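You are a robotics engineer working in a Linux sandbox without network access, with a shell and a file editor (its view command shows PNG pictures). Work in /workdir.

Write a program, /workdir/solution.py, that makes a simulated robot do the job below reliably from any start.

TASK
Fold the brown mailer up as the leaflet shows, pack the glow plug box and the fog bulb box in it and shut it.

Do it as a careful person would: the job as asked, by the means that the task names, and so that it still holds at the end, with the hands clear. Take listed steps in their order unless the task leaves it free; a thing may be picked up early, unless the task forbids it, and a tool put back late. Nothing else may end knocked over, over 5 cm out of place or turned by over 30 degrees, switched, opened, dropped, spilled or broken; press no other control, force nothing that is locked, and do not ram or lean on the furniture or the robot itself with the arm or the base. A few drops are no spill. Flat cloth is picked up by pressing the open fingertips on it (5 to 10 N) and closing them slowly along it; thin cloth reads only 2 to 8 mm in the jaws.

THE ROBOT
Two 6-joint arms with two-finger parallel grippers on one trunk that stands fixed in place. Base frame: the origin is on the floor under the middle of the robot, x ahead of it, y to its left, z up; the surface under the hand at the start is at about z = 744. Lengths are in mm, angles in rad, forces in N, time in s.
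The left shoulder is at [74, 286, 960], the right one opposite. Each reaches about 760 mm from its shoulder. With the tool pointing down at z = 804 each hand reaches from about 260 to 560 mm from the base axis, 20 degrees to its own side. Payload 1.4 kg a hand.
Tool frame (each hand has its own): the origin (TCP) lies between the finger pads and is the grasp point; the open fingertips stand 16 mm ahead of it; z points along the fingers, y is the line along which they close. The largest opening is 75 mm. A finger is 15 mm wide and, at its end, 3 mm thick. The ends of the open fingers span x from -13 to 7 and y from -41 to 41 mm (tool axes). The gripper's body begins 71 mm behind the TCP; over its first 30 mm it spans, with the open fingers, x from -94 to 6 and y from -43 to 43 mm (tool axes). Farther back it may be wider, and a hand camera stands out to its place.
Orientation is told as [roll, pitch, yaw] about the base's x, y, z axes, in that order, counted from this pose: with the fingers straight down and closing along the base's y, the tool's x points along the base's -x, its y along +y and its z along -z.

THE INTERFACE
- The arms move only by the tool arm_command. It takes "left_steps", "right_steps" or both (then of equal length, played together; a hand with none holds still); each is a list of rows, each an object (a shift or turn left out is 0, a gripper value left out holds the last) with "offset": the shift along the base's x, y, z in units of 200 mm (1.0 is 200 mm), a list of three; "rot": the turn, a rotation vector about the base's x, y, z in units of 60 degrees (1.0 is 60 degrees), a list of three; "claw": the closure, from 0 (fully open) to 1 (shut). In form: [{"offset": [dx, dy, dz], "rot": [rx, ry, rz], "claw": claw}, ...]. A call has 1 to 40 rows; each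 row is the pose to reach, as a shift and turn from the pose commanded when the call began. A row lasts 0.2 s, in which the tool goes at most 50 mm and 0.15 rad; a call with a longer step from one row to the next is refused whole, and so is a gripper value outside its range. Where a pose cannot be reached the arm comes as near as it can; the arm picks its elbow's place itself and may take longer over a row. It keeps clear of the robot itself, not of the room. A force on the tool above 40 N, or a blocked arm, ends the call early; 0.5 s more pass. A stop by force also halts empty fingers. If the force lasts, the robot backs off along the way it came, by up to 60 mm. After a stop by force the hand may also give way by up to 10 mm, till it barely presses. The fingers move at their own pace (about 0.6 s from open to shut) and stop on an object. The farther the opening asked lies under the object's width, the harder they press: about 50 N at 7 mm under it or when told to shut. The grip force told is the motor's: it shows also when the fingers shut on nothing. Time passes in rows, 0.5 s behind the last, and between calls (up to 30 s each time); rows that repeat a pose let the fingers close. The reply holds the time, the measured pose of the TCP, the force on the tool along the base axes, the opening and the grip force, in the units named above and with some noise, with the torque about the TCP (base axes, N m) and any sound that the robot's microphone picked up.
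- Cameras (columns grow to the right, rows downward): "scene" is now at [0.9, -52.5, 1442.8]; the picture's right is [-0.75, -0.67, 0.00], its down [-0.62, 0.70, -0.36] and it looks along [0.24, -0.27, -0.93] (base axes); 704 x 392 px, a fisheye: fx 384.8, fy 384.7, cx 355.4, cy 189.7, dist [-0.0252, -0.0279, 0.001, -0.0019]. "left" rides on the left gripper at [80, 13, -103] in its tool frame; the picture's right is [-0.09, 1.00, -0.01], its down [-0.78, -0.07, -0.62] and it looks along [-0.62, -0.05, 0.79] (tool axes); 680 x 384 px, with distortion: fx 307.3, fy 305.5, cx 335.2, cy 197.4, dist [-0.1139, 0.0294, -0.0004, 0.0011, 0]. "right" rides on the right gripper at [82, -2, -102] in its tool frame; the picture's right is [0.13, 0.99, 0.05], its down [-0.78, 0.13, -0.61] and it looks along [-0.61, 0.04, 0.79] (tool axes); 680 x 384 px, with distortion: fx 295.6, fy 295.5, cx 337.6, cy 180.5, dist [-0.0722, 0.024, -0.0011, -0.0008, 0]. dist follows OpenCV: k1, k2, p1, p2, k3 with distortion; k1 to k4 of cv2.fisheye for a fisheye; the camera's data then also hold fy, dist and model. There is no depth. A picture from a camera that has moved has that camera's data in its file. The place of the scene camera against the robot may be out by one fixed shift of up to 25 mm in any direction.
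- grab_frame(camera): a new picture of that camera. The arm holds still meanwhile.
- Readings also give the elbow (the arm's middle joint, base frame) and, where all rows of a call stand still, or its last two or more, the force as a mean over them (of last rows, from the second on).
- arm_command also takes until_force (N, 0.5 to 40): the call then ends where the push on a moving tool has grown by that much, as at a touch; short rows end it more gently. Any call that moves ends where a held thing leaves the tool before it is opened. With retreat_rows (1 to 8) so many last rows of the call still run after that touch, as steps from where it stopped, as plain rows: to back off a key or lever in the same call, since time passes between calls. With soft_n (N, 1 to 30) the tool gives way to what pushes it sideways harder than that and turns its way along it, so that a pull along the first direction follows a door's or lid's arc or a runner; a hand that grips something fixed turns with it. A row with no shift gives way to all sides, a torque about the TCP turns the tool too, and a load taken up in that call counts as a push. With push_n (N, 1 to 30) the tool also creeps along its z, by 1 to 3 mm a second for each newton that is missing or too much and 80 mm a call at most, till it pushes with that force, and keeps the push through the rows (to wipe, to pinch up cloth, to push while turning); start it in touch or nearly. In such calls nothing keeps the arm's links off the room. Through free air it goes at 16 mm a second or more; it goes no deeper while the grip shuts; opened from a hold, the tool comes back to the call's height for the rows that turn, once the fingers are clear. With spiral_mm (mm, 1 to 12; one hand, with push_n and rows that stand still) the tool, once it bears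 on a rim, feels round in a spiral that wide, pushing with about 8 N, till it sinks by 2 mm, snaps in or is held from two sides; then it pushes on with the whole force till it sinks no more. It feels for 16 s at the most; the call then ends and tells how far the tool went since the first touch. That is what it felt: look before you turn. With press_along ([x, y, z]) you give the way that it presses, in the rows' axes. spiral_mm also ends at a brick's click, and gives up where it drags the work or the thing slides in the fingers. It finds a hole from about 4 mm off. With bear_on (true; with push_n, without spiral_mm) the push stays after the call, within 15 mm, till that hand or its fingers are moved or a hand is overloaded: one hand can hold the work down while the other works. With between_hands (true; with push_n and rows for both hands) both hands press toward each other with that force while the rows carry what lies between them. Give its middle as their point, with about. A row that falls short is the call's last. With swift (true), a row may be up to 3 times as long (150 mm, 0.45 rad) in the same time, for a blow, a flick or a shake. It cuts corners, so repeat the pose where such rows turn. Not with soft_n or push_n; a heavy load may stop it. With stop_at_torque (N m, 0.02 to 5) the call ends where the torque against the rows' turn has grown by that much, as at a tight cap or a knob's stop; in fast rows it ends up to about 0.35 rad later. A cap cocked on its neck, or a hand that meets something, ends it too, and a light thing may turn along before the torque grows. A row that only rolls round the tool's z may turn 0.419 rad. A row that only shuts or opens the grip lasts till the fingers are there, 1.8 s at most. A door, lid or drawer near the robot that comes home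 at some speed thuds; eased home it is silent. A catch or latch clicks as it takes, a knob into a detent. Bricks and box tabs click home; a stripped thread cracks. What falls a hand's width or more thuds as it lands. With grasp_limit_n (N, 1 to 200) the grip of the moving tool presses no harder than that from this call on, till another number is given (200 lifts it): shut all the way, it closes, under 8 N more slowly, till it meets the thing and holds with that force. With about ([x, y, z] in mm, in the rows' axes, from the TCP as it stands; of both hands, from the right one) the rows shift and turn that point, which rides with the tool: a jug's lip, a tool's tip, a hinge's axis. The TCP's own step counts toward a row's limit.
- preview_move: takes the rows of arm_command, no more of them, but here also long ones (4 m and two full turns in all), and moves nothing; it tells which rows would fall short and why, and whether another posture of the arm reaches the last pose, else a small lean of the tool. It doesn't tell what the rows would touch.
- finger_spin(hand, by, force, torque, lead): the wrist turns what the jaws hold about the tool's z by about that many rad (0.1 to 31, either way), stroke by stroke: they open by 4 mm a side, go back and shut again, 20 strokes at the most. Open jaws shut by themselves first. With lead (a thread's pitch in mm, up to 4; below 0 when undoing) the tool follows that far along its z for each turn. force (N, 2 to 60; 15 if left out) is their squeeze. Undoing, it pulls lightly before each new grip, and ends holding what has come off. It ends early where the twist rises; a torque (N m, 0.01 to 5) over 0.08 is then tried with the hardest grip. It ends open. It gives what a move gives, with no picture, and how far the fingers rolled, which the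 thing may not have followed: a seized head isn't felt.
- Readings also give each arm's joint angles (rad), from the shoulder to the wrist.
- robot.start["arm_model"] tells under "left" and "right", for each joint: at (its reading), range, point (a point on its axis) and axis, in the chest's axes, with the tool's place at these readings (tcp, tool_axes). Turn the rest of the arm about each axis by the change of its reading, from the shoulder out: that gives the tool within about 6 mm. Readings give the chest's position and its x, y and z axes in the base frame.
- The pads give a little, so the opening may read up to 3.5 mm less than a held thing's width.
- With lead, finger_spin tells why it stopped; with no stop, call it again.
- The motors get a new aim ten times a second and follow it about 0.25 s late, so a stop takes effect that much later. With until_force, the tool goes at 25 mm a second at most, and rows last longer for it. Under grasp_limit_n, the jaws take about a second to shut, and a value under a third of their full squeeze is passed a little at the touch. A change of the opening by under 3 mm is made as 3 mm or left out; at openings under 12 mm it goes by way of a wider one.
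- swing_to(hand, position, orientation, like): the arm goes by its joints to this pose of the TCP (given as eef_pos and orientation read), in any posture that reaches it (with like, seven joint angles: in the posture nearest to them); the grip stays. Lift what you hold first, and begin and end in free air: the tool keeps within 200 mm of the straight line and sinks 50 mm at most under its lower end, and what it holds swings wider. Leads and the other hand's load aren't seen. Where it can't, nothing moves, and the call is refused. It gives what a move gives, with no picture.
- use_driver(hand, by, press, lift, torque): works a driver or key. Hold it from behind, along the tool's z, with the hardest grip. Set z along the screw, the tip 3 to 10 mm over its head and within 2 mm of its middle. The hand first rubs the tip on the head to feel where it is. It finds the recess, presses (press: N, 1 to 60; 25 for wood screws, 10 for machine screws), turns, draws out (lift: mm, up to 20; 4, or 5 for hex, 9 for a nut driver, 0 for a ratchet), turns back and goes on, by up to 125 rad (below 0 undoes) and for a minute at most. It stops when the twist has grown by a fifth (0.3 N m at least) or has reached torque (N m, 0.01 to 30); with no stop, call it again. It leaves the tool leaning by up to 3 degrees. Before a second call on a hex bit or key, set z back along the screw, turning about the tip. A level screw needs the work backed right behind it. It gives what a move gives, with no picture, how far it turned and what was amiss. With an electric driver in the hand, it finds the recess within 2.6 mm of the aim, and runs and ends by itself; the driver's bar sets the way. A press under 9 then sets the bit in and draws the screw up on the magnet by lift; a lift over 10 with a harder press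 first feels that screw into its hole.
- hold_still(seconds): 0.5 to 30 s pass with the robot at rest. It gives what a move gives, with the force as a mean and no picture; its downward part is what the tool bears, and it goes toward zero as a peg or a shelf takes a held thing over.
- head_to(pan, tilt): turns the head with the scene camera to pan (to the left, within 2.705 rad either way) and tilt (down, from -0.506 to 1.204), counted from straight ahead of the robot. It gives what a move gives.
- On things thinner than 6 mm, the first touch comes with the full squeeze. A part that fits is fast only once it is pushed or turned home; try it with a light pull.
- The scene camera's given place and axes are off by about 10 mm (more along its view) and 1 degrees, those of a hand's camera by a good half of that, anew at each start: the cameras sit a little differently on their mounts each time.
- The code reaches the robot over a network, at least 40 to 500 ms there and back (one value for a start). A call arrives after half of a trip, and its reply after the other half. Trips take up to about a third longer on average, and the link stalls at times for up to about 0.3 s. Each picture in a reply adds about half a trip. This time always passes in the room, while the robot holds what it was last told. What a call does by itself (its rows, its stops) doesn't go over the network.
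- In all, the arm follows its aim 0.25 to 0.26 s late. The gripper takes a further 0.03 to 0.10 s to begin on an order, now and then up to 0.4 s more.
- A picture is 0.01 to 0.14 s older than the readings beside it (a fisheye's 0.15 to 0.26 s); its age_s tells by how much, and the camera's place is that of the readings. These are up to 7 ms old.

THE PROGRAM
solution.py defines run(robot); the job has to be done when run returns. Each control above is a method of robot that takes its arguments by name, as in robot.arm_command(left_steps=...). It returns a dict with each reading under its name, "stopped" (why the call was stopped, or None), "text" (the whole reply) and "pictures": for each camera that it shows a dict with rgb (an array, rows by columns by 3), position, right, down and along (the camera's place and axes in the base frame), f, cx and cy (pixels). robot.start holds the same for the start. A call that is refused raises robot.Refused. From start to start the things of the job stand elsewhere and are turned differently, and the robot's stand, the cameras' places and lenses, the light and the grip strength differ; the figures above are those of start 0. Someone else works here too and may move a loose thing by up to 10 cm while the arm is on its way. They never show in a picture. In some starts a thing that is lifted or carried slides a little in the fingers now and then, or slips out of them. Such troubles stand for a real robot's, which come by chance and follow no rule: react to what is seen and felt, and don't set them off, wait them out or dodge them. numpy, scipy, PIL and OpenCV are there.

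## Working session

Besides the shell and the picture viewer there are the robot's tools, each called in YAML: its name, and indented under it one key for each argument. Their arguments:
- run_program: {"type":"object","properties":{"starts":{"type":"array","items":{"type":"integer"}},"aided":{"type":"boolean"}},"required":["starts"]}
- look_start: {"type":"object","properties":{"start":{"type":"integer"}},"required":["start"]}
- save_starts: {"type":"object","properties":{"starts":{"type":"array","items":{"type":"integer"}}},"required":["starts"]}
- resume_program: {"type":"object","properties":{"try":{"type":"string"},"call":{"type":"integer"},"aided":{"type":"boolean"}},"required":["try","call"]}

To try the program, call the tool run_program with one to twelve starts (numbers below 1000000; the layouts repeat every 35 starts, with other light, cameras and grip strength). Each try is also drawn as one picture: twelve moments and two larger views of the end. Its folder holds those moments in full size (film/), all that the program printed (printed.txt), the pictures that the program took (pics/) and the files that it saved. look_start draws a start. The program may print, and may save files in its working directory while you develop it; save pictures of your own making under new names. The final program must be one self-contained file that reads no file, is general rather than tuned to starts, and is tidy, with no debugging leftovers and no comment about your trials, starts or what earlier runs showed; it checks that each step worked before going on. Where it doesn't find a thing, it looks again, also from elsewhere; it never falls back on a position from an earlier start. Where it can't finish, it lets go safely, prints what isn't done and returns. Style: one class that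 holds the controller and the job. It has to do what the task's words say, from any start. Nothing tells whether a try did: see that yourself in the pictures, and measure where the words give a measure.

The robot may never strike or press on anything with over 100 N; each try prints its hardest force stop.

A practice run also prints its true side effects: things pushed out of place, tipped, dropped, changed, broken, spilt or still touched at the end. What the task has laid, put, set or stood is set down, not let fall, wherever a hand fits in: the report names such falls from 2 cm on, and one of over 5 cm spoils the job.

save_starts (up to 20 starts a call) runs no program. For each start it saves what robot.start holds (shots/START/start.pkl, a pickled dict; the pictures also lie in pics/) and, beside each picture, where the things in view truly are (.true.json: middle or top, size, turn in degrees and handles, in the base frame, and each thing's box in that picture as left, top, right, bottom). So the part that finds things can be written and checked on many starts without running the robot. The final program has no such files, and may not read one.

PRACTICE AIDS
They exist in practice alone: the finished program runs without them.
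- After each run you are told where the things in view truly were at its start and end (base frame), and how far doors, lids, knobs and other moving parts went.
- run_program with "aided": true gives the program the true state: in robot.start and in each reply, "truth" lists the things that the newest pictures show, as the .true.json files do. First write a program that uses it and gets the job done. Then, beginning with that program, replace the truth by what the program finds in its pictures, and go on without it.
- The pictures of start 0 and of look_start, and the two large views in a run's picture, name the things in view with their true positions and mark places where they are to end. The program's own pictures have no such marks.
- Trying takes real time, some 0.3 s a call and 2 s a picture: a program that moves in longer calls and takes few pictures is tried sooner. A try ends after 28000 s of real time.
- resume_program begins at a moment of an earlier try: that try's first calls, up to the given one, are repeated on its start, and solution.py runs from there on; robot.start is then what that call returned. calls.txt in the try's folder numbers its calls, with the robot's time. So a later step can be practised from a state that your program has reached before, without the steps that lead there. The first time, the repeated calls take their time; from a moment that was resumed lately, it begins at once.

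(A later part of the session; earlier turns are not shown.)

```bash
cd /workdir && cat src/e_fold.py
```

```text
    # ------------------------------------------------------------------------ ways to handle card
    def require_card(self, hand, part, layers=1):
        require(self.width(hand) > (layers - .6) * CARD, f'the {hand} hand has missed the {part}')

    def hold_down(self, hand, spot, axes, force=24., over=110):
        """Presses shut fingers on a spot of the mailer."""
        self.move({hand: [self.sided(hand, (*spot, z), axes) for z in (over, 25)]})
        self.move({hand: [self.sided(hand, (*spot, CARD), axes, force=(0, 0, -push)) for push in (0, 3, force)]}, pace=10)

    def withdraw(self, *hands, over=110):
        """Takes the load off hands, lifts them and brings them to their sides of the mailer."""
        eased = {hand: self.where(hand) for hand in hands}
        self.move({hand: [eased[hand], pose((0, 0, max(over - eased[hand][2, 3], 1))) @ eased[hand],
                          self.in_room((330, 290 * SIDE[hand], self.mailer[2, 3] + 150), aim(0, 10, 0))]
                   for hand in hands}, pace=35)

    def lift_edge(self, hand, way, pushes, pitches, opening):
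        """Sets the outer fingertip on the table beside an edge, and takes the edge along a way by friction."""
        def at(place, force=None, pitch=pitches[0]):
            return self.sided(hand, place, pitched(aim(0, 6, -90), pitch), opening, 1, force)

        beside = way[0] + (0, 8, 0)
        self.move({hand: [at(beside + (0, 0, z)) for z in (80, 15)]})
        self.move({hand: [at(beside), at(beside, (0, 0, -4))]}, pace=8, rest=1)
        self.move({hand: [at(way[0], (0, -7, -4)), at(way[0], (0, -5, -3))]}, pace=8)
        self.move({hand: list(map(at, way, pushes, pitches))[1:]}, pace=8)

    # ------------------------------------------------------------------------ front and back wall
    def reach_for_ear(self, pitch):
        """Holds the blank down with the left hand, and gets the right hand's jaws round the front ear."""
        self.hold_down('left', (-22, 60), aim(-105, 20, -110))
        self.look_again()
        front = self.angle('front')
        if self.angle(HANDLE) < 38 and front < 12:
            self.raise_ear()
        else:
            self.grip_pitch = front + pitch
            tip = self.by_ear(front, 60)[0]
            self.move({'right': [(pose(by) @ tip, 60) for by in ((-10, -60, 90), (-10, -20, 55), (0, -20, 0))]}, pace=25)
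            self.move({'right': [self.by_ear(front, 24)]}, pace=6)

    def raise_ear(self):
        def under(angle, depth, push):
            place = on_panel('front ear', (-84, 148.2, 0), 0, angle) - (0, 0, depth)
            return self.sided('right', place, aim(0, 15, -90), min(60, 105 - angle), 1, (0, -push * cos(angle), 0))

        angles = np.arange(0, 61, 10)
        way = [on_panel('front ear', (-80, 148.2, 0), 0, angle) for angle in angles]
        self.lift_edge('right', way, -4.5 * np.c_[0 * angles, cos(angles), sin(angles)], 0 * angles, 60)
        self.move({'right': [self.sided('right', place, aim(0, 10, -90), 60, 1) for place in ((-80, 135, 52), (-84, 156, 30), (-84, 156, 6))]
                   + [under(angle, max(15, angle - 58), 2) for angle in (22, 35, 50, 65, 80)]}, pace=10)
        self.folds[HANDLE] = 45

    def grip_ear(self, angle, pitch):
        self.move({'right': [(self.goal('right'), 24)]})
        self.grip_pitch = angle + pitch
        self.move({'right': [self.by_ear(angle, 24)] * 2 + [self.by_ear(angle)]}, pace=15, rest=1)
        self.require_card('right', HANDLE)

    def release_ear(self, angle):
        self.move({'right': [self.by_ear(angle), self.by_ear(angle, 24)]}, pace=10)
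        self.move({'right': [(pose(by) @ self.goal('right'), 60) for by in ((0, -14, 0), (-10, -14, 55))]}, pace=20)
        self.folds[HANDLE] = 51

    def raise_front(self):
        """The wall's crease is too stiff to lift it by its edge, so an ear serves as a handle."""
        self.reach_for_ear(37)
        for start, end, rest in ((0, 50, 22), (21, 71, 36), (35, 85, 45))[np.digitize(self.angle('front'), (12, 28)):]:
            self.grip_ear(start, 37)
            self.move({'right': [self.by_ear(angle, pull=2) for angle in np.linspace(start, end, 9)]}, pace=10)
            self.move({'right': [self.by_ear(angle) for angle in np.linspace(end, rest, 5)]}, pace=10)
            self.folds['front'] = rest - 5
        self.release_ear(42)
        self.withdraw(*SIDE)
        self.look()
        require(self.angle('front') > 27, 'the front wall does not stay up')

    def by_ear(self, angle, opening=0., pull=0.):
        """The right hand's station at the front ear, with the front wall at an angle to the table."""
        return self.sided('right', on_panel('front', (-80, 96, 17), angle), aim(0, self.grip_pitch - angle, 0), opening,
                          force=(pull * sin(angle), 0, pull * cos(angle)))

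    def under_flap(self, angle, bend=0., push=0., off=(0, 0, 0)):
        """The left hand's station with its lower finger under the side of the tuck flap."""
        axes = aim(0, 62, -90)
        place = on_panel('flap', (236, 83, -8 * sin(angle + bend)), angle, bend) + 22 * axes[:, 2] + off
        return self.sided('left', place, axes, OPEN, 1, push * np.array([-sin(angle), 0, cos(angle)]))

    def raise_back(self):
        """Rocks the blank up by its ear to get a finger under the tuck flap, then lifts lid and back wall."""
        start, lying = max(self.angle('back') - 4, 6), self.angle('back') < 8
        if lying:
            self.reach_for_ear(4)
            self.grip_ear(self.angle('front') + 3, 4)
            self.withdraw('left')
            self.look_again()
        self.move({'left': [self.under_flap(start, off=(3, 40, z)) for z in (70, 0)]}, pace=30)
        if lying:
            self.move({'right': [self.by_ear(self.grip_pitch - drop) for drop in (18, 28, 36)]}, pace=10)
        self.move({'left': [self.under_flap(start)]}, pace=15)
        if lying:
            self.release_ear(self.grip_pitch - 18)
        self.hold_down('right', (-12, 25), aim(-85, 24, -25), 20)
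        self.move({'left': [self.under_flap(angle, min(12, angle - 5), 1.5) for angle in np.linspace(start + 4, 80, 15)]}, pace=16)
        self.move({'left': [self.under_flap(*both) for both in ((70, 8), (60, 5), (50, 2), (40, 0), (32, 0))]
                   + [self.under_flap(32, off=(0, 70, 0))]}, pace=12)
        self.folds['back'] = 35
        self.withdraw('left', over=150)
        self.withdraw('right')
        self.look()
        require(self.angle('back') > 24, 'the back wall does not stay up')

    def by_wall(self, hand, angle, opening=0., up=0.):
        """A hand's station astride the front wall on its own side, clear of a side wall that hangs half rolled."""
        depth, y = (39, 54) if hand + ' top' in self.folds.keys() - self.locked else (27, 60)
        steep = max(angle, 56)
        axes = pitched(aim(-90, 22, -90), (90 - steep) * (1 - up / 110))
        place = on_panel('front', (-56.5 - depth, y, CARD / 2), angle) - (0, 0, 4)
        place += (53 - depth) / 2 * sin(steep - angle) * np.array([-sin(steep), 0, -cos(steep)])
        place[2] = max(place[2] - opening / 2 * cos(steep), 7)
        return self.sided(hand, place + (-min(up, 45) * cos(steep), 0, up), axes, opening)

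    def grip_front(self, hand):
        """Takes hold of the front wall, sets it upright and draws the mailer square with it."""
        now = self.angle('front')
        wide = np.interp(now, (60, 85), (46, 32))
        self.move({hand: [self.by_wall(hand, now, wide, up) for up in (110, 45)]})
        self.move({hand: [self.by_wall(hand, now, opening) for opening in (wide, 30, 17, 17)]
                   + [self.by_wall(hand, max(now, 56))]}, pace=14, rest=1)
        self.require_card(hand, 'front wall')
        self.turn_front(hand, max(now, 56), UPRIGHT + 1)
        self.mailer = self.workplace(425, 0)
        self.move({hand: [self.by_wall(hand, UPRIGHT + 1)]}, pace=12)
        self.look_again(front=UPRIGHT)

    def turn_front(self, hand, start, end):
        self.move({hand: [self.by_wall(hand, angle) for angle in np.linspace(start, end, 4)]}, pace=10)
        self.folds['front'] = end

    def release_front(self, hand, stays_up):
        """Lets go of the front wall; one that nothing else holds up is eased back first."""
        if not stays_up:
            self.turn_front(hand, UPRIGHT, 56)
            self.folds['front'] = 45
        self.move({hand: [self.by_wall(hand, self.angle('front'), 32 if stays_up else 40, up) for up in (0, 0, 45, 70)]}, pace=16)
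        self.withdraw(hand)

    def behind_flap(self, hand, angle, bend=0., push=0., out=0.):
        """A hand's station with its shut fingers lying behind the side of the tuck flap."""
        axes = aim(0, 66, -90)
        thick = np.interp(angle + bend, (0, 90, 150), (8, 8, 5))
        place = on_panel('flap', (236, 83 + out, -thick), angle, bend) + 22 * axes[:, 2]
        return self.sided(hand, place + (0, 0, np.interp(angle, (80, 120), (0, 8))), axes,
                          force=push * np.array([-sin(angle), 0, cos(angle)]))

    def set_back(self):
        """Bends the back wall far over, so that it springs back to about upright."""
        self.hold_down('right', (-5, 146), aim(0, 32, -75))
        self.look_again()
        start = self.angle('back') - 12
        self.move({'left': [self.behind_flap('left', start, out=out) for out in (90, 0)]}, pace=30)
        for _ in range(5):
            self.move({'left': [self.behind_flap('left', angle, min(14, (angle - start) / 3), 1.5)
                                for angle in np.linspace(start, 139, 14)]}, pace=20)
            self.move({'left': [self.behind_flap('left', angle, (angle - 70) / 5) for angle in np.linspace(135, 68, 9)]}, pace=12)
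            start = 68
        self.folds['back'] = 82
        self.shift('left', (0, 90, 0), pace=25)
        self.withdraw(*SIDE)
        self.look()
        require(self.angle('back') > 75, 'the back wall does not stay upright')

    def nudge_back(self, hand):
        start = min(self.angle('back') - 10, 70)
        self.move({hand: [self.behind_flap(hand, start, out=out) for out in (90, 0)]}, pace=30)
        self.move({hand: [self.behind_flap(hand, angle) for angle in (70, 80, 90, 96, 90, 85, 80, 75, 70)]}, pace=8)
        self.move({hand: [self.behind_flap(hand, 70, out=90)]})
        self.folds['back'] = 82

    def lean_lid(self, hand):
        """Bends the lid back while the back wall is held, which takes its wings out of the side walls' way."""
        self.move({hand: [self.behind_flap(hand, 110, out=out) for out in (90, 0)]}, pace=30)
        self.move({hand: [self.behind_flap(hand, angle) for angle in (95, 67, 85, 102)]}, pace=12)
        self.move({hand: [self.behind_flap(hand, 102, out=100)]})
        self.folds['lid'] = -13

    # ---------------------------------------------------------------------------- ears and sides
    def fold_ear(self, hand, wall):
        """Bends an ear far over with shut fingers, so that it springs back to about square."""
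        def behind(angle, push=0., up=0., gap=0.):
            point = (72, 134, -7) if wall == 'back' else (-75, 134, -7 - gap)
            place, ahead = (on_panel(wall + ' ear', point, self.folds[wall], angle + more) for more in (0, 1))
            yaw = np.interp(angle, (0, 120), (0, 48))
            axes = aim(yaw, 48, yaw - 90) if wall == 'back' else pitched(aim(0, 20, -90), min(.75 * yaw, 26))
            return self.sided(hand, place - up * axes[:, 2], axes, force=push * (ahead - place) / norm(ahead - place))

        ear = f'{hand} {wall} ear'
        start, end = self.angle(ear) - 20, 184 if wall == 'back' else 156
        self.folds['back'] = min(self.folds['back'], 72)
        self.move({hand: [behind(start, up=up, gap=20) for up in (110, 50)]})
        self.move({hand: [behind(start, gap=20)] + [behind(angle, 1.5) for angle in np.linspace(start + 10, end, 14)]}, pace=10)
        self.move({hand: [behind(angle) for angle in np.linspace(end - 6, 62, 12)]}, pace=10)
        self.folds[ear] = 90
        self.move({hand: [behind(62, up=80)]})

    def rock_mailer(self, hand, angle):
        """Lifts the side of the mailer that is away from the hand that holds it."""
        edge = (0, 200 * SIDE[hand], 0)
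        self.move({hand: [pose(edge, turn([-SIDE[hand] * np.radians(angle), 0, 0]), edge) @ self.goal(hand)]}, pace=10)

    def by_side(self, hand, y, z, lean, opening=0., push=(0, 0)):
        """A hand's station with its inner fingertip in the plane across the side wall."""
        axes = aim(0, lean, -90) @ DOWN @ aim(0, 26 if opening else np.interp(lean, (25, 50), (26, 0)))
        return self.sided(hand, (-6, y, z), axes, opening, -1, (0, *push))

    def on_side(self, hand, angle, bend=0., push=0., reach=28.):
        """A hand's station with its inner fingertip on the side wall's inner half, which is bent over so far."""
        inner, slope = max(bend / 10, bend - 98), angle + bend
        _, y, z = on_panel('inner', (0, 158 + reach, np.interp(slope, (90, 180), (-4, 0))), angle, bend - inner, inner)
        lean = np.interp(slope, (30, 90, 150, 195, 220), (52, 25, 18, 15, 8))
        span = np.interp(bend, (0, 50, 95, 125), (100, 110, 110, 101)) - y
        return self.by_side(hand, y, z, lean, max(span, 0) / cos(lean), (-push * max(sin(slope), 0), push * cos(slope)))

    def raise_side(self, hand):
        """Gets a finger under a side wall, raises it and lets it spring back halfway."""
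        self.move({hand: [self.by_side(hand, 235, z, 52) for z in (70, 20)]})
        self.rock_mailer(OTHER[hand], 7)
        self.move({hand: [self.by_side(hand, y, 8, 52) for y in (228, 188)]}, pace=12)
        self.rock_mailer(OTHER[hand], -7)
        self.move({hand: [self.on_side(hand, angle, push=1) for angle in range(10, 91, 10)]}, pace=14)
        self.move({hand: [self.on_side(hand, angle) for angle in (70, 50, 25)] + [self.on_side(hand, 25, reach=88)]}, pace=20)
        self.folds[hand + ' outer'] = 40

    def fold_ears(self, hand):
        """Folds in both ears of a side, and raises the side wall beside them halfway."""
        self.grip_front(OTHER[hand])
        for wall in ('back', 'front'):
            if self.angle(f'{hand} {wall} ear') < 84:
                self.fold_ear(hand, wall)
        self.withdraw(hand)
        self.look_again(front=UPRIGHT)
        require(self.angle(hand + ' back ear', hand + ' front ear') > 80, f'the {hand} ears do not stay in')
        if self.angle(hand + ' outer') < 30:
            self.raise_side(hand)
            self.withdraw(hand)
        self.release_front(OTHER[hand], False)
        self.look()
        require(self.angle(hand + ' outer') > 27, f'the {hand} wall does not stay up')

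    def astride_side(self, hand, angle, out=0., opening=47., push=0.):
        """A hand's station with its jaws round the bend of a side wall that hangs half rolled."""
        _, y, z = on_panel('outer', (0, 166 + out, 39), angle)
        return self.by_side(hand, y, z, min(120 - angle, 64), opening, (-push * sin(angle), push * cos(angle)))

    def roll_side(self, hand):
        """Rolls the inner half of a side wall over the ears, and squeezes the two halves together down at the tabs.

        The fingertip starts near the two creases and slides away from them, so that the lower one bends first."""
        start, bent = self.angle(hand + ' outer'), self.angle(hand + ' top') + self.angle(hand + ' inner')
        if bent < 50:
            self.move({hand: [self.on_side(hand, angle, reach=reach) for angle, reach in ((35, 98), (22, 88), (22, 22))]})
            self.move({hand: [self.on_side(hand, angle, 0, 1, 18) for angle in range(30, 91, 10)]}, pace=14)
            self.move({hand: [self.on_side(hand, 90, *stage) for stage in np.linspace((12, 3.5, 19), (130, 2, 35), 9)]}, pace=8)
        else:
            self.move({hand: [self.astride_side(hand, start, out, 62) for out in (70, 30, 0)]}, pace=25)
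            self.move({hand: [self.astride_side(hand, angle, push=3) for angle in np.linspace(start, 90, 6)]
                       + [self.by_side(hand, 63, z, lean, 38, (-2.5, 0)) for z, lean in ((33, 8), (12, 0))]}, pace=8)
        self.clicks *= bent > 150
        self.move({hand: [self.by_side(hand, y, 7, 0, 101 - y) for y in (63, 63, 63, 70, 77, 84, 84)]
                   + [self.by_side(hand, 95, 13, 0)]}, pace=8, rest=1)
        self.folds.update({hand + ' outer': 55, hand + ' top': 48, hand + ' inner': 60})     # unless the tabs take

    def lock_side(self, hand):
        """Leans the squeezing jaws, which drives the inner half down, till its tabs have clicked into the floor and sit home."""
        for _ in range(4):
            clicked = self.clicks > 1
            self.move({hand: [self.by_side(hand, y, 13, -lean, push=(0, -12)) for y, lean in ((95, 0), (95, 0), (110, 7), (115, 26), (115, 26))]}, pace=6)
            self.move({hand: [self.by_side(hand, y, 13, -lean, opening)
                              for y, lean, opening in ((100, 16, 22), (92, 10, 26), (91, 0, 24), (95, 0, 0))]}, pace=12, rest=2)
            if clicked:
                break
        self.move({hand: [self.by_side(hand, y, z, 0, opening)
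                          for y, z, opening in ((78, 13, 34), (78, 14, 34), (45, 30, OPEN), (45, 95, OPEN))]}, pace=20)
        self.withdraw(hand)
        require(self.clicks > 1, f'the tabs of the {hand} wall do not click home')
        locked = {f'{hand} {name}': angle for name, angle in ROLLED.items()}
        self.look(**locked)
        self.locked.update(locked, **{'front': 89, 'back': 91} if self.locked else {})

    def by_ears(self, hand, place, opening=0., push=0.):
        """A hand's station astride the gap between the two ears on its side."""
        axes = aim(0, 36, 0)
        return self.sided(hand, place + TIP_AHEAD * axes[:, 2], axes, opening, force=(0, 0, -push))

    def pinch_ears(self, hand, x):
        """Draws both ears of a side down, which sets front and back wall upright, and keeps hold of them."""
        self.move({hand: [self.by_side(hand, 200, 130, 25)] + [self.by_ears(hand, (-3, 95, z), 28) for z in (105, 65)]})
        self.move({hand: [self.by_ears(hand, (x, 95, 30), 28)]}, pace=14, rest=1)
        self.settle(hand)
        self.move({hand: [(self.goal(hand), 0)]}, rest=7, grasp_limit_n=12)
        self.require_card(hand, 'ears')
        self.move({hand: [self.by_ears(hand, (-4, 95, 15), push=16)]}, pace=6, rest=2)
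        self.move({hand: [self.by_ears(hand, (-4, 95, 15), push=6)]}, rest=2, grasp_limit_n=200)

    def ease_ears(self, hand):
        """Lifts the pinched ears just off the floor, or their walls would lean into the side wall's way."""
        wanted = self.where(hand)[2, 3] + 4
        self.move({hand: [pose((0, 0, 1)) @ self.where(hand)]}, pace=5, rest=1)
        for _ in range(4):
            short = wanted - self.where(hand)[2, 3]
            if short > .7:
                self.shift(hand, (0, 0, short), rest=1)

    def release_ears(self, hand):
        self.move({hand: [self.by_ears(hand, (-3, 95, z), 28) for z in (21, 21, 21, 65, 105)]
                   + [self.by_side(hand, 200, 130, 25, 28)]}, pace=25)

    def roll_left_side(self):
        """The first side wall only goes over its ears while the other hand keeps front and back wall upright."""
        self.grip_front('left')
        self.turn_front('left', UPRIGHT, 92)
        for x, gain in ((-1, 4.5), (1, 4), (2, 3), (3, 1)):
            self.nudge_back('right')
            self.look_again(front=90)
            sprung = self.angle('back')
            self.pinch_ears('right', x)
            self.look_again(front=90, lid=self.angle('lid'), flap=self.angle('flap'))
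            if self.angle('back') > sprung + gain:
                break
            self.release_ears('right')
            self.withdraw('right')
        else:
            raise Failure('the back wall does not come upright')
        self.release_front('left', True)
        self.lean_lid('left')
        self.ease_ears('right')
        self.look_again()
        require(self.angle('front') > 68, 'the front wall has slipped back')
        self.roll_side('left')
        self.release_ears('right')
        self.lock_side('left')

    def roll_right_side(self):
        self.grip_front('left')
        self.roll_side('right')
        self.release_front('left', True)
        self.lock_side('right')
```

```bash
cd /workdir && cat src/b_motion.py src/c_calib.py src/h_job.py
```

```text
class MailerJob:
    """The controller of the two arms and the job that they do."""

    def __init__(self, robot):
        self.robot = robot
        self.reading = robot.start
        self.arm_error = {hand: np.zeros(len(ARM_DOUBT)) for hand in SIDE}
        self.mount = {hand: inv(self.read_pose(hand)) @ stated_camera(robot.start['pictures'][hand])
                      for hand in SIDE}
        self.ordered = {hand: self.read_pose(hand) for hand in SIDE}
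        self.opening = {hand: OPEN for hand in SIDE}
        self.mailer = pose((400, 0, 742))     # till it is seen, a frame over the table to move the hands in
        self.folds = {}                       # the angles of the creases that have been bent
        self.seen_folds = {}                  # as they were at the last look
        self.locked = {}                      # those of them that no longer change
        self.boxes = {}                       # pose and size of each
        self.packers = {}                     # the hand that looks after each box
        self.load = None                      # the hand that carries a box, and the box's width
        self.clicks = 0
        self.grip_pitch = 0.
        self.scene_camera = self.backdrop = self.edge = self.leaflet = None

    # ------------------------------------------------------------------------------------- motion
    def read_pose(self, hand):
        axes = Rotation.from_euler('xyz', self.reading[hand + '_orientation']).as_matrix() @ DOWN
        return pose(self.reading[hand + '_eef_pos'], axes, (0, 0, -TIP_AHEAD))

    def width(self, hand):
        return self.reading[hand + '_gripper_width']

    @staticmethod
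    def corrected(hand, read, error):
        """Where a hand truly is when it reads this pose."""
        tip = pose_for(hand, joints_for(hand, read)[0] + error[6:12])
        return pose(tip[:3, 3] + error[:3], turn(error[3:6]) @ tip[:3, :3])

    def as_read(self, hand, tip):
        """What a hand reads when it is at this pose in the mailer's frame, and its joints' room."""
        error, tip = self.arm_error[hand], self.mailer @ tip
        joints, room = joints_for(hand, pose(tip[:3, 3] - error[:3], turn(-error[3:6]) @ tip[:3, :3]))
        read = pose_for(hand, joints - error[6:12])
        return read, min(room + .06, joints_for(hand, read)[1])

    def where(self, hand):
        """The hand's pose in the mailer's frame."""
        return inv(self.mailer) @ self.corrected(hand, self.read_pose(hand), self.arm_error[hand])

    def goal(self, hand):
        """The pose last ordered, in the mailer's frame."""
        return inv(self.mailer) @ self.corrected(hand, self.ordered[hand], self.arm_error[hand])

    def within_reach(self, hand, tip, point=(0, 0, 0), room=.03):
        """The pose, leaning about its point as far as the robot's beam and the wrist's range demand."""
        place = carry(tip, point)
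        for _ in range(40):
            if beam_room(self.as_read(hand, tip)[0]) > 0:
                break
            tip = pose(place, turn(.015 * self.mailer[1, :3]) @ tip[:3, :3], point)
        out = place - carry(inv(self.mailer), (60, 300 * SIDE[hand], 0))
        for tilt in range(50):
            leaning = pose(place, aim(0, tilt, np.degrees(np.arctan2(out[1], out[0]))) @ DOWN @ tip[:3, :3], point)
            if self.as_read(hand, leaning)[1] > room:
                return leaning
        return tip

    def station(self, hand, place, axes, opening=0., finger=0, force=None, lowest=True):
        """What to order for a fingertip (-1, 1 or 0 for the middle) to be at a place and push with a force.

        With lowest, the place's height is that of the tip's lowest corner. The joints are springs,
        so the force comes from ordering them beyond the place."""
        point = np.array([-1.5, finger * opening / 2, 0])
        faces = (0, 3 * finger) if finger else (-opening / 2 - 3, opening / 2 + 3)
        tip = self.within_reach(hand, pose(place, axes, point), point, .05)
        tip[2, 3] -= lowest * min(tip[2, :3] @ (x, y, 0) for x in (-8, 8) for y in faces)
        if force is None:
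            return tip, opening
        joints = joints_for(hand, self.mailer @ tip)[0]
        places = np.array([carry(pose_for(hand, joints + nudge), point) for nudge in 1e-4 * np.eye(7, 6)])
        torques = (places[:6] - places[6]) / 1e-4 @ self.mailer[:3, :3] @ force
        return inv(self.mailer) @ pose_for(hand, joints + torques / JOINT_STIFFNESS), opening

    def sided(self, hand, place, axes, opening=0., finger=0, force=None, lowest=True):
        """A station told as for the left hand; the right hand gets its mirror image."""
        flip = np.diag([1, SIDE[hand], 1])
        return self.station(hand, flip @ place, flip @ axes @ flip, opening, finger * SIDE[hand],
                            None if force is None else flip @ force, lowest)

    def move(self, paths, pace=40., rest=0, **options):
        """Plays a path for each named hand, all in step, and tells whether they ran to their ends.

        A path is a list of stations in the mailer's frame: poses, or pairs of pose and opening.
        A row goes pace mm at most and turns in proportion; rest rows of standing still follow."""
        swing = .035 + pace / 450
        rows = {hand: [(self.goal(hand), self.opening[hand])] for hand in paths}
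        for stations in zip(*paths.values()):
            legs, count = {}, 1
            for hand, station in zip(paths, stations):
                start, was = rows[hand][-1]
                end, opening = station if isinstance(station, tuple) else (station, was)
                step = to_vector(inv(start) @ end)
                count = max(count, int(np.ceil(max(norm(step[:3]) / pace, norm(step[3:]) / swing) - 1e-6)))
                legs[hand] = start, end, was, opening
            for hand, (start, end, was, opening) in legs.items():
                rows[hand] += [(between(start, end, share), was + share * (opening - was))
                               for share in np.arange(1, count + 1) / count]
        tracks = {hand: self.track(hand, path + path[-1:] * (rest + 1)) for hand, path in rows.items()}
        for _ in range(5):
            long = np.flatnonzero(np.max([row_lengths(hand, track) for hand, track in tracks.items()], 0) > 1)
            tracks = {hand: np.insert(track, long + 1, (track[long] + track[long + 1]) / 2, 0) for hand, track in tracks.items()}
        return self.play({hand: with_lead(hand, track) for hand, track in tracks.items()}, options)

    def track(self, hand, path):
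        """The joint angles and the opening for each row of a path."""
        reads = [self.ordered[hand]] + [self.as_read(hand, self.within_reach(hand, tip))[0] for tip, _ in path[1:]]
        return np.array([[*joints_for(hand, read)[0], opening] for read, (_, opening) in zip(reads, path)])

    def play(self, rows, options):
        """Sends rows to the arms. Card that springs out of the jaws ends a call, which is then taken up again."""
        length = len(next(iter(rows.values())))
        if length > MOST_ROWS:
            return all(self.play({hand: path[first:first + MOST_ROWS] for hand, path in rows.items()}, options)
                       for first in range(0, length, MOST_ROWS))
        meant = {hand: rows.get(hand, [(self.ordered[hand], self.opening[hand])] * length) for hand in SIDE}
        steps = {}
        for hand, path in rows.items():
            start = self.ordered[hand]
            steps[hand + '_steps'] = [
                {'offset': ((read - start)[:3, 3] - TIP_AHEAD * (read - start)[:3, 2]).dot(1 / 200).tolist(),
                 'rot': (to_vector(read @ inv(start))[3:] / np.radians(60)).tolist(),
                 'claw': float(np.clip(1 - opening / OPEN, 0, 1))} for read, opening in path]
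        self.reading = self.robot.arm_command(**steps, **options)
        self.clicks += self.reading['text'].count('click')
        stopped = self.reading['stopped'] or ''
        for hand, path in rows.items():
            self.ordered[hand], self.opening[hand] = path[-1]
        short = [hand for hand in SIDE if stopped or f'{hand} hand out of reach' in self.reading['text']]
        self.ordered.update({hand: self.read_pose(hand) for hand in short})
        self.check_load()
        if 'left the tool' not in stopped:
            return not short
        row = min(int(re.search(r'\d+', stopped)[0]), length) - 1
        return self.play({hand: [(between(self.ordered[hand], path[row][0], share), path[row][1])
                                 for share in (1 / 3, 2 / 3)] + path[row:] for hand, path in meant.items()}, options)

    def check_load(self):
        """Notes when a carried box has left the jaws, which is a failure unless they were opened."""
        if self.load:
            hand, width = self.load
            if self.opening[hand] > 0 or self.width(hand) < width - 6:
                self.load = None
                require(self.opening[hand] > 0, 'a box has slipped out of the jaws')

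    def shift(self, hand, by, **options):
        return self.move({hand: [pose(by) @ self.goal(hand)]}, **options)

    def settle(self, hand):
        """Makes up for what the joints' friction has kept a free hand short of its goal."""
        miss = (self.goal(hand) - self.where(hand))[:3, 3]
        if norm(miss) > 1.5:
            self.shift(hand, miss, rest=1)

    def in_room(self, place, axes):
        """A pose given in the robot's base frame, in the mailer's frame."""
        return inv(self.mailer) @ pose(place, axes)

    def park(self, *hands):
        """Takes hands out of the head camera's view of the table."""
        self.move({hand: [(self.in_room((230, 400 * SIDE[hand], 960), aim(30 * SIDE[hand])), OPEN)]
                   for hand in hands or SIDE}, grasp_limit_n=200)

    # -------------------------------------------------------------- the flat blank as a yardstick
    def picture(self, camera):
        return self.robot.grab_frame(camera=camera)['pictures'][camera]

    def eye(self, camera):
        """Where a camera truly is in the room."""
        if camera == 'scene':
            return self.scene_camera
        return self.mailer @ self.where(camera) @ self.mount[camera] @ from_vector(self.arm_error[camera][12:])

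    def top_view(self, picture, image, cell, height):
        """An image of the head camera laid out on a level plane: rows along x from 0, columns along y from -800."""
        x, y = np.mgrid[0:1000:cell, -800:800:cell]
        return sample(image, project(picture, self.scene_camera, np.stack([x, y, 0 * x + height], -1)))

    def search_blank(self, picture):
        """The flat blank's rough pose in a picture of the head camera, or None."""
        cell, half, height = 5, 60, self.mailer[2, 3]
        warmth, light = (self.top_view(picture, image, cell, height) for image in warmth_and_light(picture))
        middle = np.s_[60:140, 80:240]
        warmth = warmth - np.nanpercentile(warmth[middle], 35)
        card = np.float32((warmth > .15) & (warmth < .8) & (light > np.nanpercentile(light[middle], 45)))
        card, best = np.pad(card, half), (.6, None)
        for yaw in range(0, 360, 3):
            shape = np.zeros((2 * half + 1, 2 * half + 1), np.float32)
            for *_, outline in PANELS.values():
                corners = outline @ flat_pose(0, 0, 0, yaw)[:2, :2].T / cell + half
                cv2.fillPoly(shape, [np.int32(np.round(16 * corners[:, ::-1]))], 1, shift=4)
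            scores = cv2.matchTemplate(card, 2 * shape - cv2.dilate(shape, np.ones((9, 9))), cv2.TM_CCORR)
            row, column = np.unravel_index(scores.argmax(), scores.shape)
            if scores.max() / shape.sum() > best[0]:
                best = scores.max() / shape.sum(), flat_pose(row * cell, column * cell - 800, height, yaw)
        return best[1]

    def find_blank(self):
        """Turns the head till it has the flat blank in view."""
        self.park()
        for pan, tilt in ((0, 1.03), (.3, 1.03), (-.3, 1.03), (0, .8)):
            self.reading = self.robot.head_to(pan=pan, tilt=tilt)
            picture = self.picture('scene')
            self.scene_camera = stated_camera(picture)
            found = self.search_blank(picture)
            if found is not None:
                self.mailer = found
                return
        raise Failure('the flat mailer is nowhere to be seen')

    def calibrate(self):
        """Looks at the blank from many sides and works out the errors of both arms and all cameras."""
        views = [((330, 130, 130), 0, 0, 0), ((340, 130, 70), 10, 28, 10), ((430, 170, 100), -10, 25, -70),
                 ((400, 200, 60), -10, 45, -80), ((480, 170, 100), -70, 22, -45), ((420, 160, 110), -120, 8, -110),
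                 ((390, 230, 80), -90, 20, -90), ((340, 160, 80), -50, 0, 0)]
        middle = carry(self.mailer, (50, 0, 0))
        shift = np.array([np.clip(middle[0] - 450, -70, 20), np.clip(middle[1], -70, 70), middle[2]])
        shots = {hand: [] for hand in SIDE}
        self.arm_error = {hand: 0 * ARM_DOUBT for hand in SIDE}
        for place, yaw, tilt, toward in views:
            self.move({hand: [self.in_room(shift + np.multiply(place, (1, sign, 1)), aim(sign * yaw, tilt, sign * toward))]
                       for hand, sign in SIDE.items()}, rest=1)
            for hand in SIDE:
                shots[hand].append(self.picture(hand))
        sights, tips = {}, {}
        for hand, pictures in shots.items():
            fits = [register_on_blank(picture, inv(self.mailer) @ stated_camera(picture)) for picture in pictures]
            sights[hand] = [(stated_camera(picture) @ inv(self.mount[hand]), camera)
                            for picture, (camera, agreeing) in zip(pictures, fits) if agreeing > 80]
            brightest = np.float32(np.max([picture['rgb'][..., 0] for picture in pictures], 0))
            tips[hand] = [find_fingertip(brightest, near)
                          for near in project(pictures[0], self.mount[hand], FINGER_CORNERS)]
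        if min(map(len, sights.values())) < 5:
            return False

        def unpack(x):
            return self.mailer @ flat_pose(*x[:4]), dict(zip(SIDE, x[4:].reshape(2, -1) * ARM_DOUBT))

        def misses(x):
            mailer, errors = unpack(x)
            result = []
            for hand, error in errors.items():
                mount = self.mount[hand] @ from_vector(error[12:])
                result += list((project(shots[hand][0], mount, FINGER_CORNERS) - tips[hand]).ravel() / .4)
                for read, camera in sights[hand]:
                    miss = to_vector(mount @ inv(mailer @ camera) @ self.corrected(hand, read, error))
                    result += list(miss / [.7, .7, .7, .003, .003, .003])
            return np.r_[x[4:], result]

        fit = least_squares(misses, np.zeros(4 + 2 * len(ARM_DOUBT)), loss='soft_l1', f_scale=2.5, max_nfev=25)
        self.mailer, self.arm_error = unpack(fit.x)
        return np.percentile(abs(fit.fun), 90) < 3

    def survey(self):
        """Works out where the head camera truly is, and what else in its view has the colour of card."""
        self.park()
        picture = self.picture('scene')
        camera, agreeing = register_on_blank(picture, inv(self.mailer) @ self.scene_camera, 25)
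        moved = norm((self.mailer @ camera - self.scene_camera)[:3, 3])
        self.scene_camera = self.mailer @ camera
        card = card_and_shade(picture)[0]
        blank = silhouette(mailer_outlines(picture, camera, 0 * STATE_DOUBT), tuple(map(slice, (0, 0), card.shape)))
        self.backdrop = cv2.dilate(np.uint8((card > .3) & (cv2.dilate(blank, np.ones((13, 13))) == 0)), np.ones((5, 5))) > 0
        self.find_table(picture)
        return agreeing > 200 and moved < 80

    def hidden(self, picture):
        """The pixels of the head camera that the arms and their beam may cover."""
        beam = [(x, way * y, 920) for x, way in ((160, 1), (-100, -1)) for y in range(-360, 361, 90)]
        mask = cv2.fillPoly(np.zeros(picture['rgb'].shape[:2], np.uint8), [np.int32(project(picture, self.scene_camera, beam))], 1)
        for hand in SIDE:
            tip = self.mailer @ self.where(hand)
            camera, body, wrist = np.c_[carry(tip, HAND_BALLS[:, :3]), HAND_BALLS[:, 3] + 4]
            joint = wrist + (0, 0, 50, 50)
            for ends in (((*tip[:3, 3], self.opening[hand] / 2 + 12), body), (body, wrist), (camera, wrist), (joint, joint),
                         (joint - (0, 0, 0, 40), (*self.reading[hand + '_elbow'], 65))):
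                for *place, radius in np.linspace(*ends, 8):
                    pixel = np.nan_to_num(project(picture, self.scene_camera, place), nan=-999)
                    cv2.circle(mask, np.int32(pixel), int(picture['f'] * radius / norm(place - self.scene_camera[:3, 3])), 1, -1)
        return mask > 0

    def look(self, by='scene', **held):
        """Finds where the mailer lies and how far each crease is folded, but for those held at known angles."""
        picture, level, fixed = self.picture(by), self.mailer[2, 3], {**self.locked, **held}
        camera = pose((0, 0, -level)) @ self.eye(by)
        card, shade = card_and_shade(picture)
        known = np.ones_like(card)
        if by == 'scene':
            known *= ((card > .95) | ~self.hidden(picture)) & ((card < .05) | ~self.backdrop)
        for patch in (patch for hue in BOX_HUE.values() for patch in colour_patches(picture, hue)):
            for thickness in (-1, 4):
                cv2.drawContours(known, [np.int32(patch + .5)], 0, 0, thickness)
        self.folds.update(fixed)
        expected, unchanged = (np.array([*self.mailer[:2, 3], yaw_of(self.mailer), *(folds.get(name, 0) for name in CREASES)])
                               for folds in (self.folds, {**self.seen_folds, **fixed}))
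        free = np.array([True] * 3 + [name in self.folds and name not in fixed for name in CREASES])
        fit = partial(fit_mailer, picture, camera, cv2.merge([card, card * shade]), known, free)
        unlike, state = fit(expected)
        for guess in (expected, unchanged):
            if unlike > .04:
                other = fit(search_mailer(picture, camera, (2 * card - 1) * known, guess))
                unlike, state = other if other[0] < .7 * unlike else (unlike, state)
        self.unlike = unlike  # DEV
        require(unlike < .15, 'the mailer is not seen as it should be')
        self.mailer = flat_pose(*state[:2], level, state[2])
        self.folds = {name: angle for name, angle in zip(CREASES, state[3:]) if name in self.folds}
        self.seen_folds = dict(self.folds)

    def look_again(self, **held):
        """A look in the midst of a step, which can't go on if the mailer has left its place."""
        before = self.mailer
        self.look(**held)
        require(self.lies_at(before, 1.8), 'the mailer has moved')

    def angle(self, *creases):
        """The least angle of these creases."""
        return min(self.folds.get(name, 0) for name in creases)

    def find_table(self, picture):
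        """Notes what bounds the free part of the table: its near edge, and the foot of the bright leaflet."""
        cell = 2
        warmth, light = (self.top_view(picture, image, cell, self.mailer[2, 3]) for image in warmth_and_light(picture))
        around = carry(self.mailer, RIM + 25 * RIM_OUT)[:, 1::-1] / cell + (800 / cell, 0)
        things = cv2.dilate(np.uint8(abs(warmth - np.nanmedian(sample(warmth, around))) > .2), np.ones((13, 13)))
        slope = np.nan_to_num(gaussian_filter1d(np.log(light + 20), 1, 0, order=1)) * (things == 0)
        ridge = abs(slope) == cv2.dilate(abs(slope), np.ones((5, 1)))
        x, y = np.mgrid[0:1000:cell, -800:800:cell]
        near = ridge & (abs(slope) > .02) & (x > BEAM_SHADOW) & (abs(y) < 550)
        far = ridge & (slope > .04) & (x > 520) & (x < 900) & (abs(y) < 450)
        self.edge = strongest_line(x[near], y[near], 100, 400)[0]
        line, ends = strongest_line(x[far], y[far], 540, 900)
        self.leaflet = np.array([(np.polyval(line, y), y) for y in np.arange(ends[0] - 40, ends[1] + 40, 10)])


    # ------------------------------------------------------------------------------------ the job
    def get_bearings(self):
        self.find_blank()
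        require(self.calibrate() and self.survey(), 'the cameras do not agree on where the mailer lies')

    def let_go(self):
        """Sets down a box that is still held, opens the hands and draws them back out of the work."""
        self.reading = self.robot.hold_still(seconds=1)
        for kind, hand in self.packers.items():
            if self.load and hand == self.load[0]:
                self.withdraw(hand)
                self.set_aside(hand, kind)
        for hand in SIDE:
            tip, opening = self.where(hand), np.clip(self.width(hand) + 10, 34, OPEN)
            if norm(tip[:3, 3] * (1, 1.3, 1)) < 290:
                self.move({hand: [(tip, opening)] * 3 + [tip @ pose((0, 0, -90))]}, pace=20)
            self.park(hand)

    def attempt(self, *actions):
        """Does a step, and begins it anew after a setback."""
        for tries_left in reversed(range(TRIES)):
            try:
                for action in actions:
                    action()
                return
            except (Failure, self.robot.Refused) as setback:
                print(f'Setback: {setback}.')
                log('SETBACK', setback)  # DEV
                for _ in range(2):
                    with suppress(Failure, self.robot.Refused):
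                        self.let_go()
                        break
                require(tries_left, setback)

    def steps(self):
        steps = {'raise the front wall': self.raise_front,
                 'raise the back wall': self.raise_back,
                 'set the back wall upright': self.set_back,
                 **{f'fold the {hand} ears in': partial(self.fold_ears, hand) for hand in SIDE},
                 'roll the left wall': self.roll_left_side,
                 'roll the right wall': self.roll_right_side,
                 **{f'pack the {kind}': partial(self.pack, kind) for kind in (FOG, GLOW)},
                 'fold wings and tuck flap': self.fold_lid,
                 'shut the lid': self.shut_lid}
        return {'find the mailer': [self.get_bearings], 'make room': [self.make_room],
                **{name: [self.arrange, action] for name, action in steps.items()}}

    def do(self):
        steps = self.steps()
        for name in list(steps):
            try:
                self.attempt(*steps[name])
            except Failure:
                print('Not done: ' + ', '.join(steps) + '.')
                return
            del steps[name]
        print('The mailer is folded, packed and shut.')
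```

```bash
cd /workdir && cat src/a_track.py; sed -n 1,150p src/a_head.py
```

```text
def card_and_shade(picture):
    """Per pixel of the head camera, how surely it shows card and how light that is, both from 0 to 1."""
    warmth, light = warmth_and_light(picture)
    middle = np.s_[120:320, 200:500]
    warmth = warmth - np.percentile(warmth[middle], 35)
    warm = warmth[middle] > .15
    level, usual = (np.percentile([*image[middle][warm], least], 35) for image, least in ((warmth, .3), (light, 100)))
    return np.float32(np.clip(2 * warmth / level - .5, 0, 1)), np.float32(np.clip(.5 + .7 * np.log((light + 5) / usual), 0, 1))


def mailer_outlines(picture, camera, state):
    """The pixels of each panel's corners, farthest panel first. The state holds x, y, yaw and the creases' angles."""
    poses, camera = panel_poses(dict(zip(CREASES, state[3:]))), inv(flat_pose(*state[:2], 0, state[2])) @ camera
    corners = [carry(poses[name], slab) for name, slab in SLABS.items()]
    pixels = np.split(np.nan_to_num(project(picture, camera, np.vstack(corners))), np.cumsum([len(slab) for slab in corners]))
    distances = [norm(slab.mean(0) - camera[:3, 3]) - 5 * slab[:, 2].mean() for slab in corners]
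    return [(number + 1, pixels[number]) for number in np.argsort(distances)[::-1]]


def paint(outlines, colours, window):
    """A window of the picture, three times as fine, with each panel in its colour."""
    rows, columns = window
    image = np.full((3 * (rows.stop - rows.start), 3 * (columns.stop - columns.start), len(colours[0])), 0, np.uint8)
    for number, pixels in outlines:
        hull = cv2.convexHull(np.int32(16 * (3 * (pixels - (columns.start, rows.start)) + 1)))
        cv2.fillConvexPoly(image, hull, colours[number].tolist(), shift=4)
    return image


def silhouette(outlines, window):
    return paint(outlines, np.ones((len(SLABS) + 1, 1)), window)[1::3, 1::3, 0]


def window_around(outlines, margin, shape):
    pixels = np.vstack([pixels for _, pixels in outlines])[:, ::-1]
    first = np.clip(pixels.min(0) - margin, 0, np.subtract(shape, 8)).astype(int)
    return tuple(map(slice, first, np.clip(pixels.max(0) + margin, first + 8, shape).astype(int)))


def search_mailer(picture, camera, evidence, state):
    """The state shifted and turned so that its silhouette covers the most evidence of card."""
    def placed(state):
        outlines = mailer_outlines(picture, camera, state)
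        tight, wide = (window_around(outlines, margin, evidence.shape) for margin in (0, 70))
        scores = cv2.matchTemplate(evidence[wide], np.float32(silhouette(outlines, tight)), cv2.TM_CCORR)
        _, score, _, corner = cv2.minMaxLoc(scores)
        pixel = project(picture, camera, (*state[:2], 30)) + corner + [wide[axis].start - tight[axis].start for axis in (1, 0)]
        return score, np.r_[on_level(picture, camera, pixel, 30)[:2], state[2:]]

    for turns in (range(-60, 61, 6), range(-9, 10, 3)):
        state = max((placed(state + angle * np.eye(len(state))[2]) for angle in turns), key=lambda found: found[0])[1]
    return state


def fit_mailer(picture, camera, seen, known, free, expected):
    """Moves and folds a drawing of the mailer till it looks like what is seen: per pixel, card or not, and its shade.

    Gives the share of the mailer's area in which the two silhouettes still differ, and the state."""
    def outlines(state):
        return mailer_outlines(picture, camera, state)

    def shaded(state):
        labels = paint(outlines(state), np.arange(len(SLABS) + 1)[:, None], window)[1::3, 1::3].ravel()
        card, shade = (np.bincount(labels, (layer * known).ravel(), len(SLABS) + 1) for layer in cv2.split(seen))
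        return 255 * np.c_[0 * card + 1, (shade + .5) / (card + 1)]

    def differences(state, colours, blur):
        drawn = cv2.resize(paint(outlines(state), colours, window), known.shape[::-1], interpolation=cv2.INTER_AREA)
        card, shade = cv2.split(cv2.GaussianBlur((np.float32(drawn) / 255 - seen) * known[..., None], (0, 0), blur)[::2, ::2])
        shade -= card / 2
        return np.r_[2 * card.ravel(), 4 * (shade - cv2.GaussianBlur(shade, (0, 0), blur)).ravel()]

    def cost(state):
        return (differences(state, shaded(state), 1.2) ** 2).sum() + SURPRISE * np.log1p(((state - expected) / STATE_DOUBT) ** 2).sum()

    def refined(state, blur):
        colours, off = shaded(state), (state - expected)[free]
        misses = differences(state, colours, blur)
        slopes = np.array([(differences(state + nudge * unit, colours, blur) - differences(state - nudge * unit, colours, blur)) / (2 * nudge)
                           for nudge, unit in zip(STATE_NUDGE[free], units)])
        pull = SURPRISE / (STATE_DOUBT[free] ** 2 + off ** 2)
        return state - np.linalg.solve(slopes @ slopes.T + np.diag(pull), slopes @ misses + pull * off) @ units

    units, state = np.eye(len(expected))[free], expected
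    window = window_around(outlines(state) + outlines(state * (1 - units[3:].sum(0))), 30, known.shape)
    seen, known = seen[window], known[window]
    for blurs in ((4, 3, 2), (2, 1.5, 1.2, 1.2)):
        for unit in units[3:]:
            state = min([state] + [np.where(unit, angle, state) for angle in range(0, 91, 15)], key=cost)
        for blur in blurs:
            state = refined(state, blur)
    unlike = abs(np.split(differences(state, shaded(state), 1.2), 2)[0]) > 1.3
    return 4 * unlike.sum() / (silhouette(outlines(state), window).sum() + 1), state


"""Folds a flat mailer up, packs the glow plug box and the fog bulb box in it and shuts it.

Lengths are in mm and angles in degrees, except for joints and rotation vectors (rad). A pose is a
4 x 4 matrix; a hand's pose is that of the middle between its fingertips. The mailer's frame lies on
the table under the middle of its floor, with x toward the lid and y to the left.
"""
import re
from contextlib import suppress
from functools import partial
from itertools import product

import cv2
import numpy as np
from scipy.ndimage import gaussian_filter1d, map_coordinates, median_filter
from scipy.optimize import least_squares
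from scipy.spatial.transform import Rotation

inv = np.linalg.inv
norm = np.linalg.norm

# ---------------------------------------------------------------------------------------- the robot
SIDE = {'left': 1, 'right': -1}
OTHER = {'left': 'right', 'right': 'left'}
DOWN = np.diag([-1., 1., -1.])
TIP_AHEAD = 16.                           # from the TCP to the fingertips
WRIST_TO_TIP = np.array([44, 0, 182.3])
UPPER_ARM, FOREARM, FOREARM_BEND, WRIST_DROP = 264., np.hypot(245, 60), np.arctan2(60, 245), 74.
JOINT_LOW = np.array([-2.58, -1.536, .035, -1.536, -1.536, -2.059])
JOINT_HIGH = np.array([2.58, 2.059, 3.054, 1.536, 1.536, 2.059])
JOINT_STIFFNESS = np.array([250, 280, 280, 14, 11, 10]) * 1e3    # N mm a rad
JOINT_LAG = np.array([0, 0, 0, .85, .85, .85])                   # rows
OPEN = 75.
MOST_ROWS = 40
TRIES = 5
BEAM_SHADOW = 225                         # nearer than this the robot hides the table from its head
HAND_BALLS = np.array([[84, 0, -128, 31], [-44, 0, -100, 64], [-44, 0, -182, 50]])   # camera, body, wrist
FINGER_CORNERS = np.array([[5.5, -38.7, 0], [5.5, 38.7, 0]])   # what a hand's camera sees foremost
# How far an arm's readings may be out: shift, turn, six joints, shift and turn of its camera.
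ARM_DOUBT = np.r_[[6] * 3, [.012] * 3, .012, .006, .008, [.04] * 3, [6] * 3, [.01] * 3]

# --------------------------------------------------------------------------------------- the mailer
CARD = 3.                                 # thickness
# The left half of each panel on the flat blank: parent, hinge (axis across it, place), outline.
HALF_PANELS = {
    'floor': (None, None, [(-56.5, 0), (-56.5, 98), (56.5, 98), (56.5, 0)]),
    'front': ('floor', (0, -56.5), [(-98.5, 0), (-101.7, 7.8), (-109.5, 11), (-109.5, 95.5),
                                    (-56.5, 95.5), (-56.5, 0)]),
    'back': ('floor', (0, 56.5), [(56.5, 0), (56.5, 95.5), (109.5, 95.5), (109.5, 0)]),
    'lid': ('back', (0, 109.5), [(109.5, 0), (109.5, 88), (220, 88), (220, 0)]),
    'flap': ('lid', (0, 220), [(220, 0), (220, 83.2), (249, 83.2), (257, 79.5), (263.5, 73),
                               (267, 64), (267, 0)]),
    'front ear': ('front', (1, 94.7), [(-108, 95), (-106, 123), (-92, 148.2), (-63.5, 148.2),
                                       (-59.5, 144), (-59.5, 95)]),
    'back ear': ('back', (1, 94.7), [(59.5, 95), (59.5, 144), (63.5, 148.2), (92, 148.2),
                                     (106, 123), (108, 95)]),
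    'outer': ('floor', (1, 98), [(-58, 98), (-58, 151.5), (58, 151.5), (58, 98)]),
    'top': ('outer', (1, 151.5), [(-54, 151.5), (-53.7, 158), (53.7, 158), (54, 151.5)]),
    'inner': ('top', (1, 158), [(-53.7, 158), (-51, 209.7), (-40.5, 209.7), (-38.5, 212.5),
                                (-21, 212.5), (-19, 209.7), (19, 209.7), (21, 212.5), (38.5, 212.5),
                                (40.5, 209.7), (51, 209.7), (53.7, 158)]),
    'wing': ('lid', (1, 86.7), [(112.5, 87), (113.5, 95), (117, 102), (123.5, 110), (133, 117.3),
                                (144, 124), (158, 131.5), (197.5, 131.5), (212.5, 87)]),
}
HUB = (50, 0, 0)                          # the flat blank turns in the least room about this point
WORK_WIDTH = 350                          # folding hands sweep the table this far to each side
LID_GRIP, WING_GRIP = (135, 70, 0), (166, 58, 4)
HANDLE = 'right front ear'                # the ear by which the front wall is raised
UPRIGHT = 87                              # the front wall's angle while a hand holds it
ROLLED = {'outer': 90, 'top': 88, 'inner': 91, 'front ear': 90, 'back ear': 90}     # a finished side's creases

# ---------------------------------------------------------------------------------------- the boxes
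FOG, GLOW = 'fog bulb box', 'glow plug box'
BOX_HUE = {FOG: 54, GLOW: 223}
BOX_SIZE = {FOG: np.array([75., 38, 28]), GLOW: np.array([100., 45, 26])}     # give or take a tenth
BOX_PITCH = {FOG: 26, GLOW: 20}                                               # of the hand that holds it
BOX_GRIP = 12.                                                                # N
BOX_CORNERS = np.array([(x, y, z) for x in (-.5, .5) for y in (-.5, .5) for z in (0, 1)])


class Failure(Exception):
    """A step could not be done."""


def require(condition, trouble):
    if not condition:
        raise Failure(trouble)


# ----------------------------------------------------------------------------------------- geometry
def turn(vector):
    return Rotation.from_rotvec(vector).as_matrix()


def pose(place=(0, 0, 0), axes=np.eye(3), point=(0, 0, 0)):
    """The pose with these axes that has its own point at the place."""
    result = np.eye(4)
    result[:3, :3] = axes
    result[:3, 3] = np.asarray(place, float) - axes @ np.asarray(point, float)
    return result


def from_vector(vector):
    return pose(vector[:3], turn(vector[3:6]))


def to_vector(frame):
    return np.r_[frame[:3, 3], Rotation.from_matrix(frame[:3, :3]).as_rotvec()]


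def flat_pose(x, y, z, yaw):
    return pose((x, y, z), turn([0, 0, np.radians(yaw)]))


def yaw_of(frame):
    return np.degrees(np.arctan2(frame[1, 0], frame[0, 0]))


def carry(frame, points):
    return np.asarray(points, float) @ frame[:3, :3].T + frame[:3, 3]


def sin(angle):
    return np.sin(np.radians(angle))


def cos(angle):
    return np.cos(np.radians(angle))


def aim(yaw=0., tilt=0., toward=0.):
    """A hand's axes: pointing down, turned by yaw, then tilted to point toward a bearing."""
    lean = np.radians(tilt) * np.array([sin(toward), -cos(toward), 0])
    return turn(lean) @ turn([0, 0, np.radians(yaw)]) @ DOWN


def pitched(axes, pitch):
    """These axes swung to point farther ahead."""
    return turn([0, -np.radians(pitch), 0]) @ axes


def between(start, end, share):
    twist = Rotation.from_matrix(end[:3, :3] @ start[:3, :3].T).as_rotvec()
    return pose(start[:3, 3] + share * (end - start)[:3, 3], turn(share * twist) @ start[:3, :3])


def joints_for(hand, tip):
    """The joint angles for a pose, and their least room to a limit (below 0 if out of reach)."""
    axes = tip[:3, :3]
    wrist = tip[:3, 3] - axes @ WRIST_TO_TIP - [60, 300 * SIDE[hand], 960]
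    bearing = np.arctan2(wrist[1], wrist[0])
```

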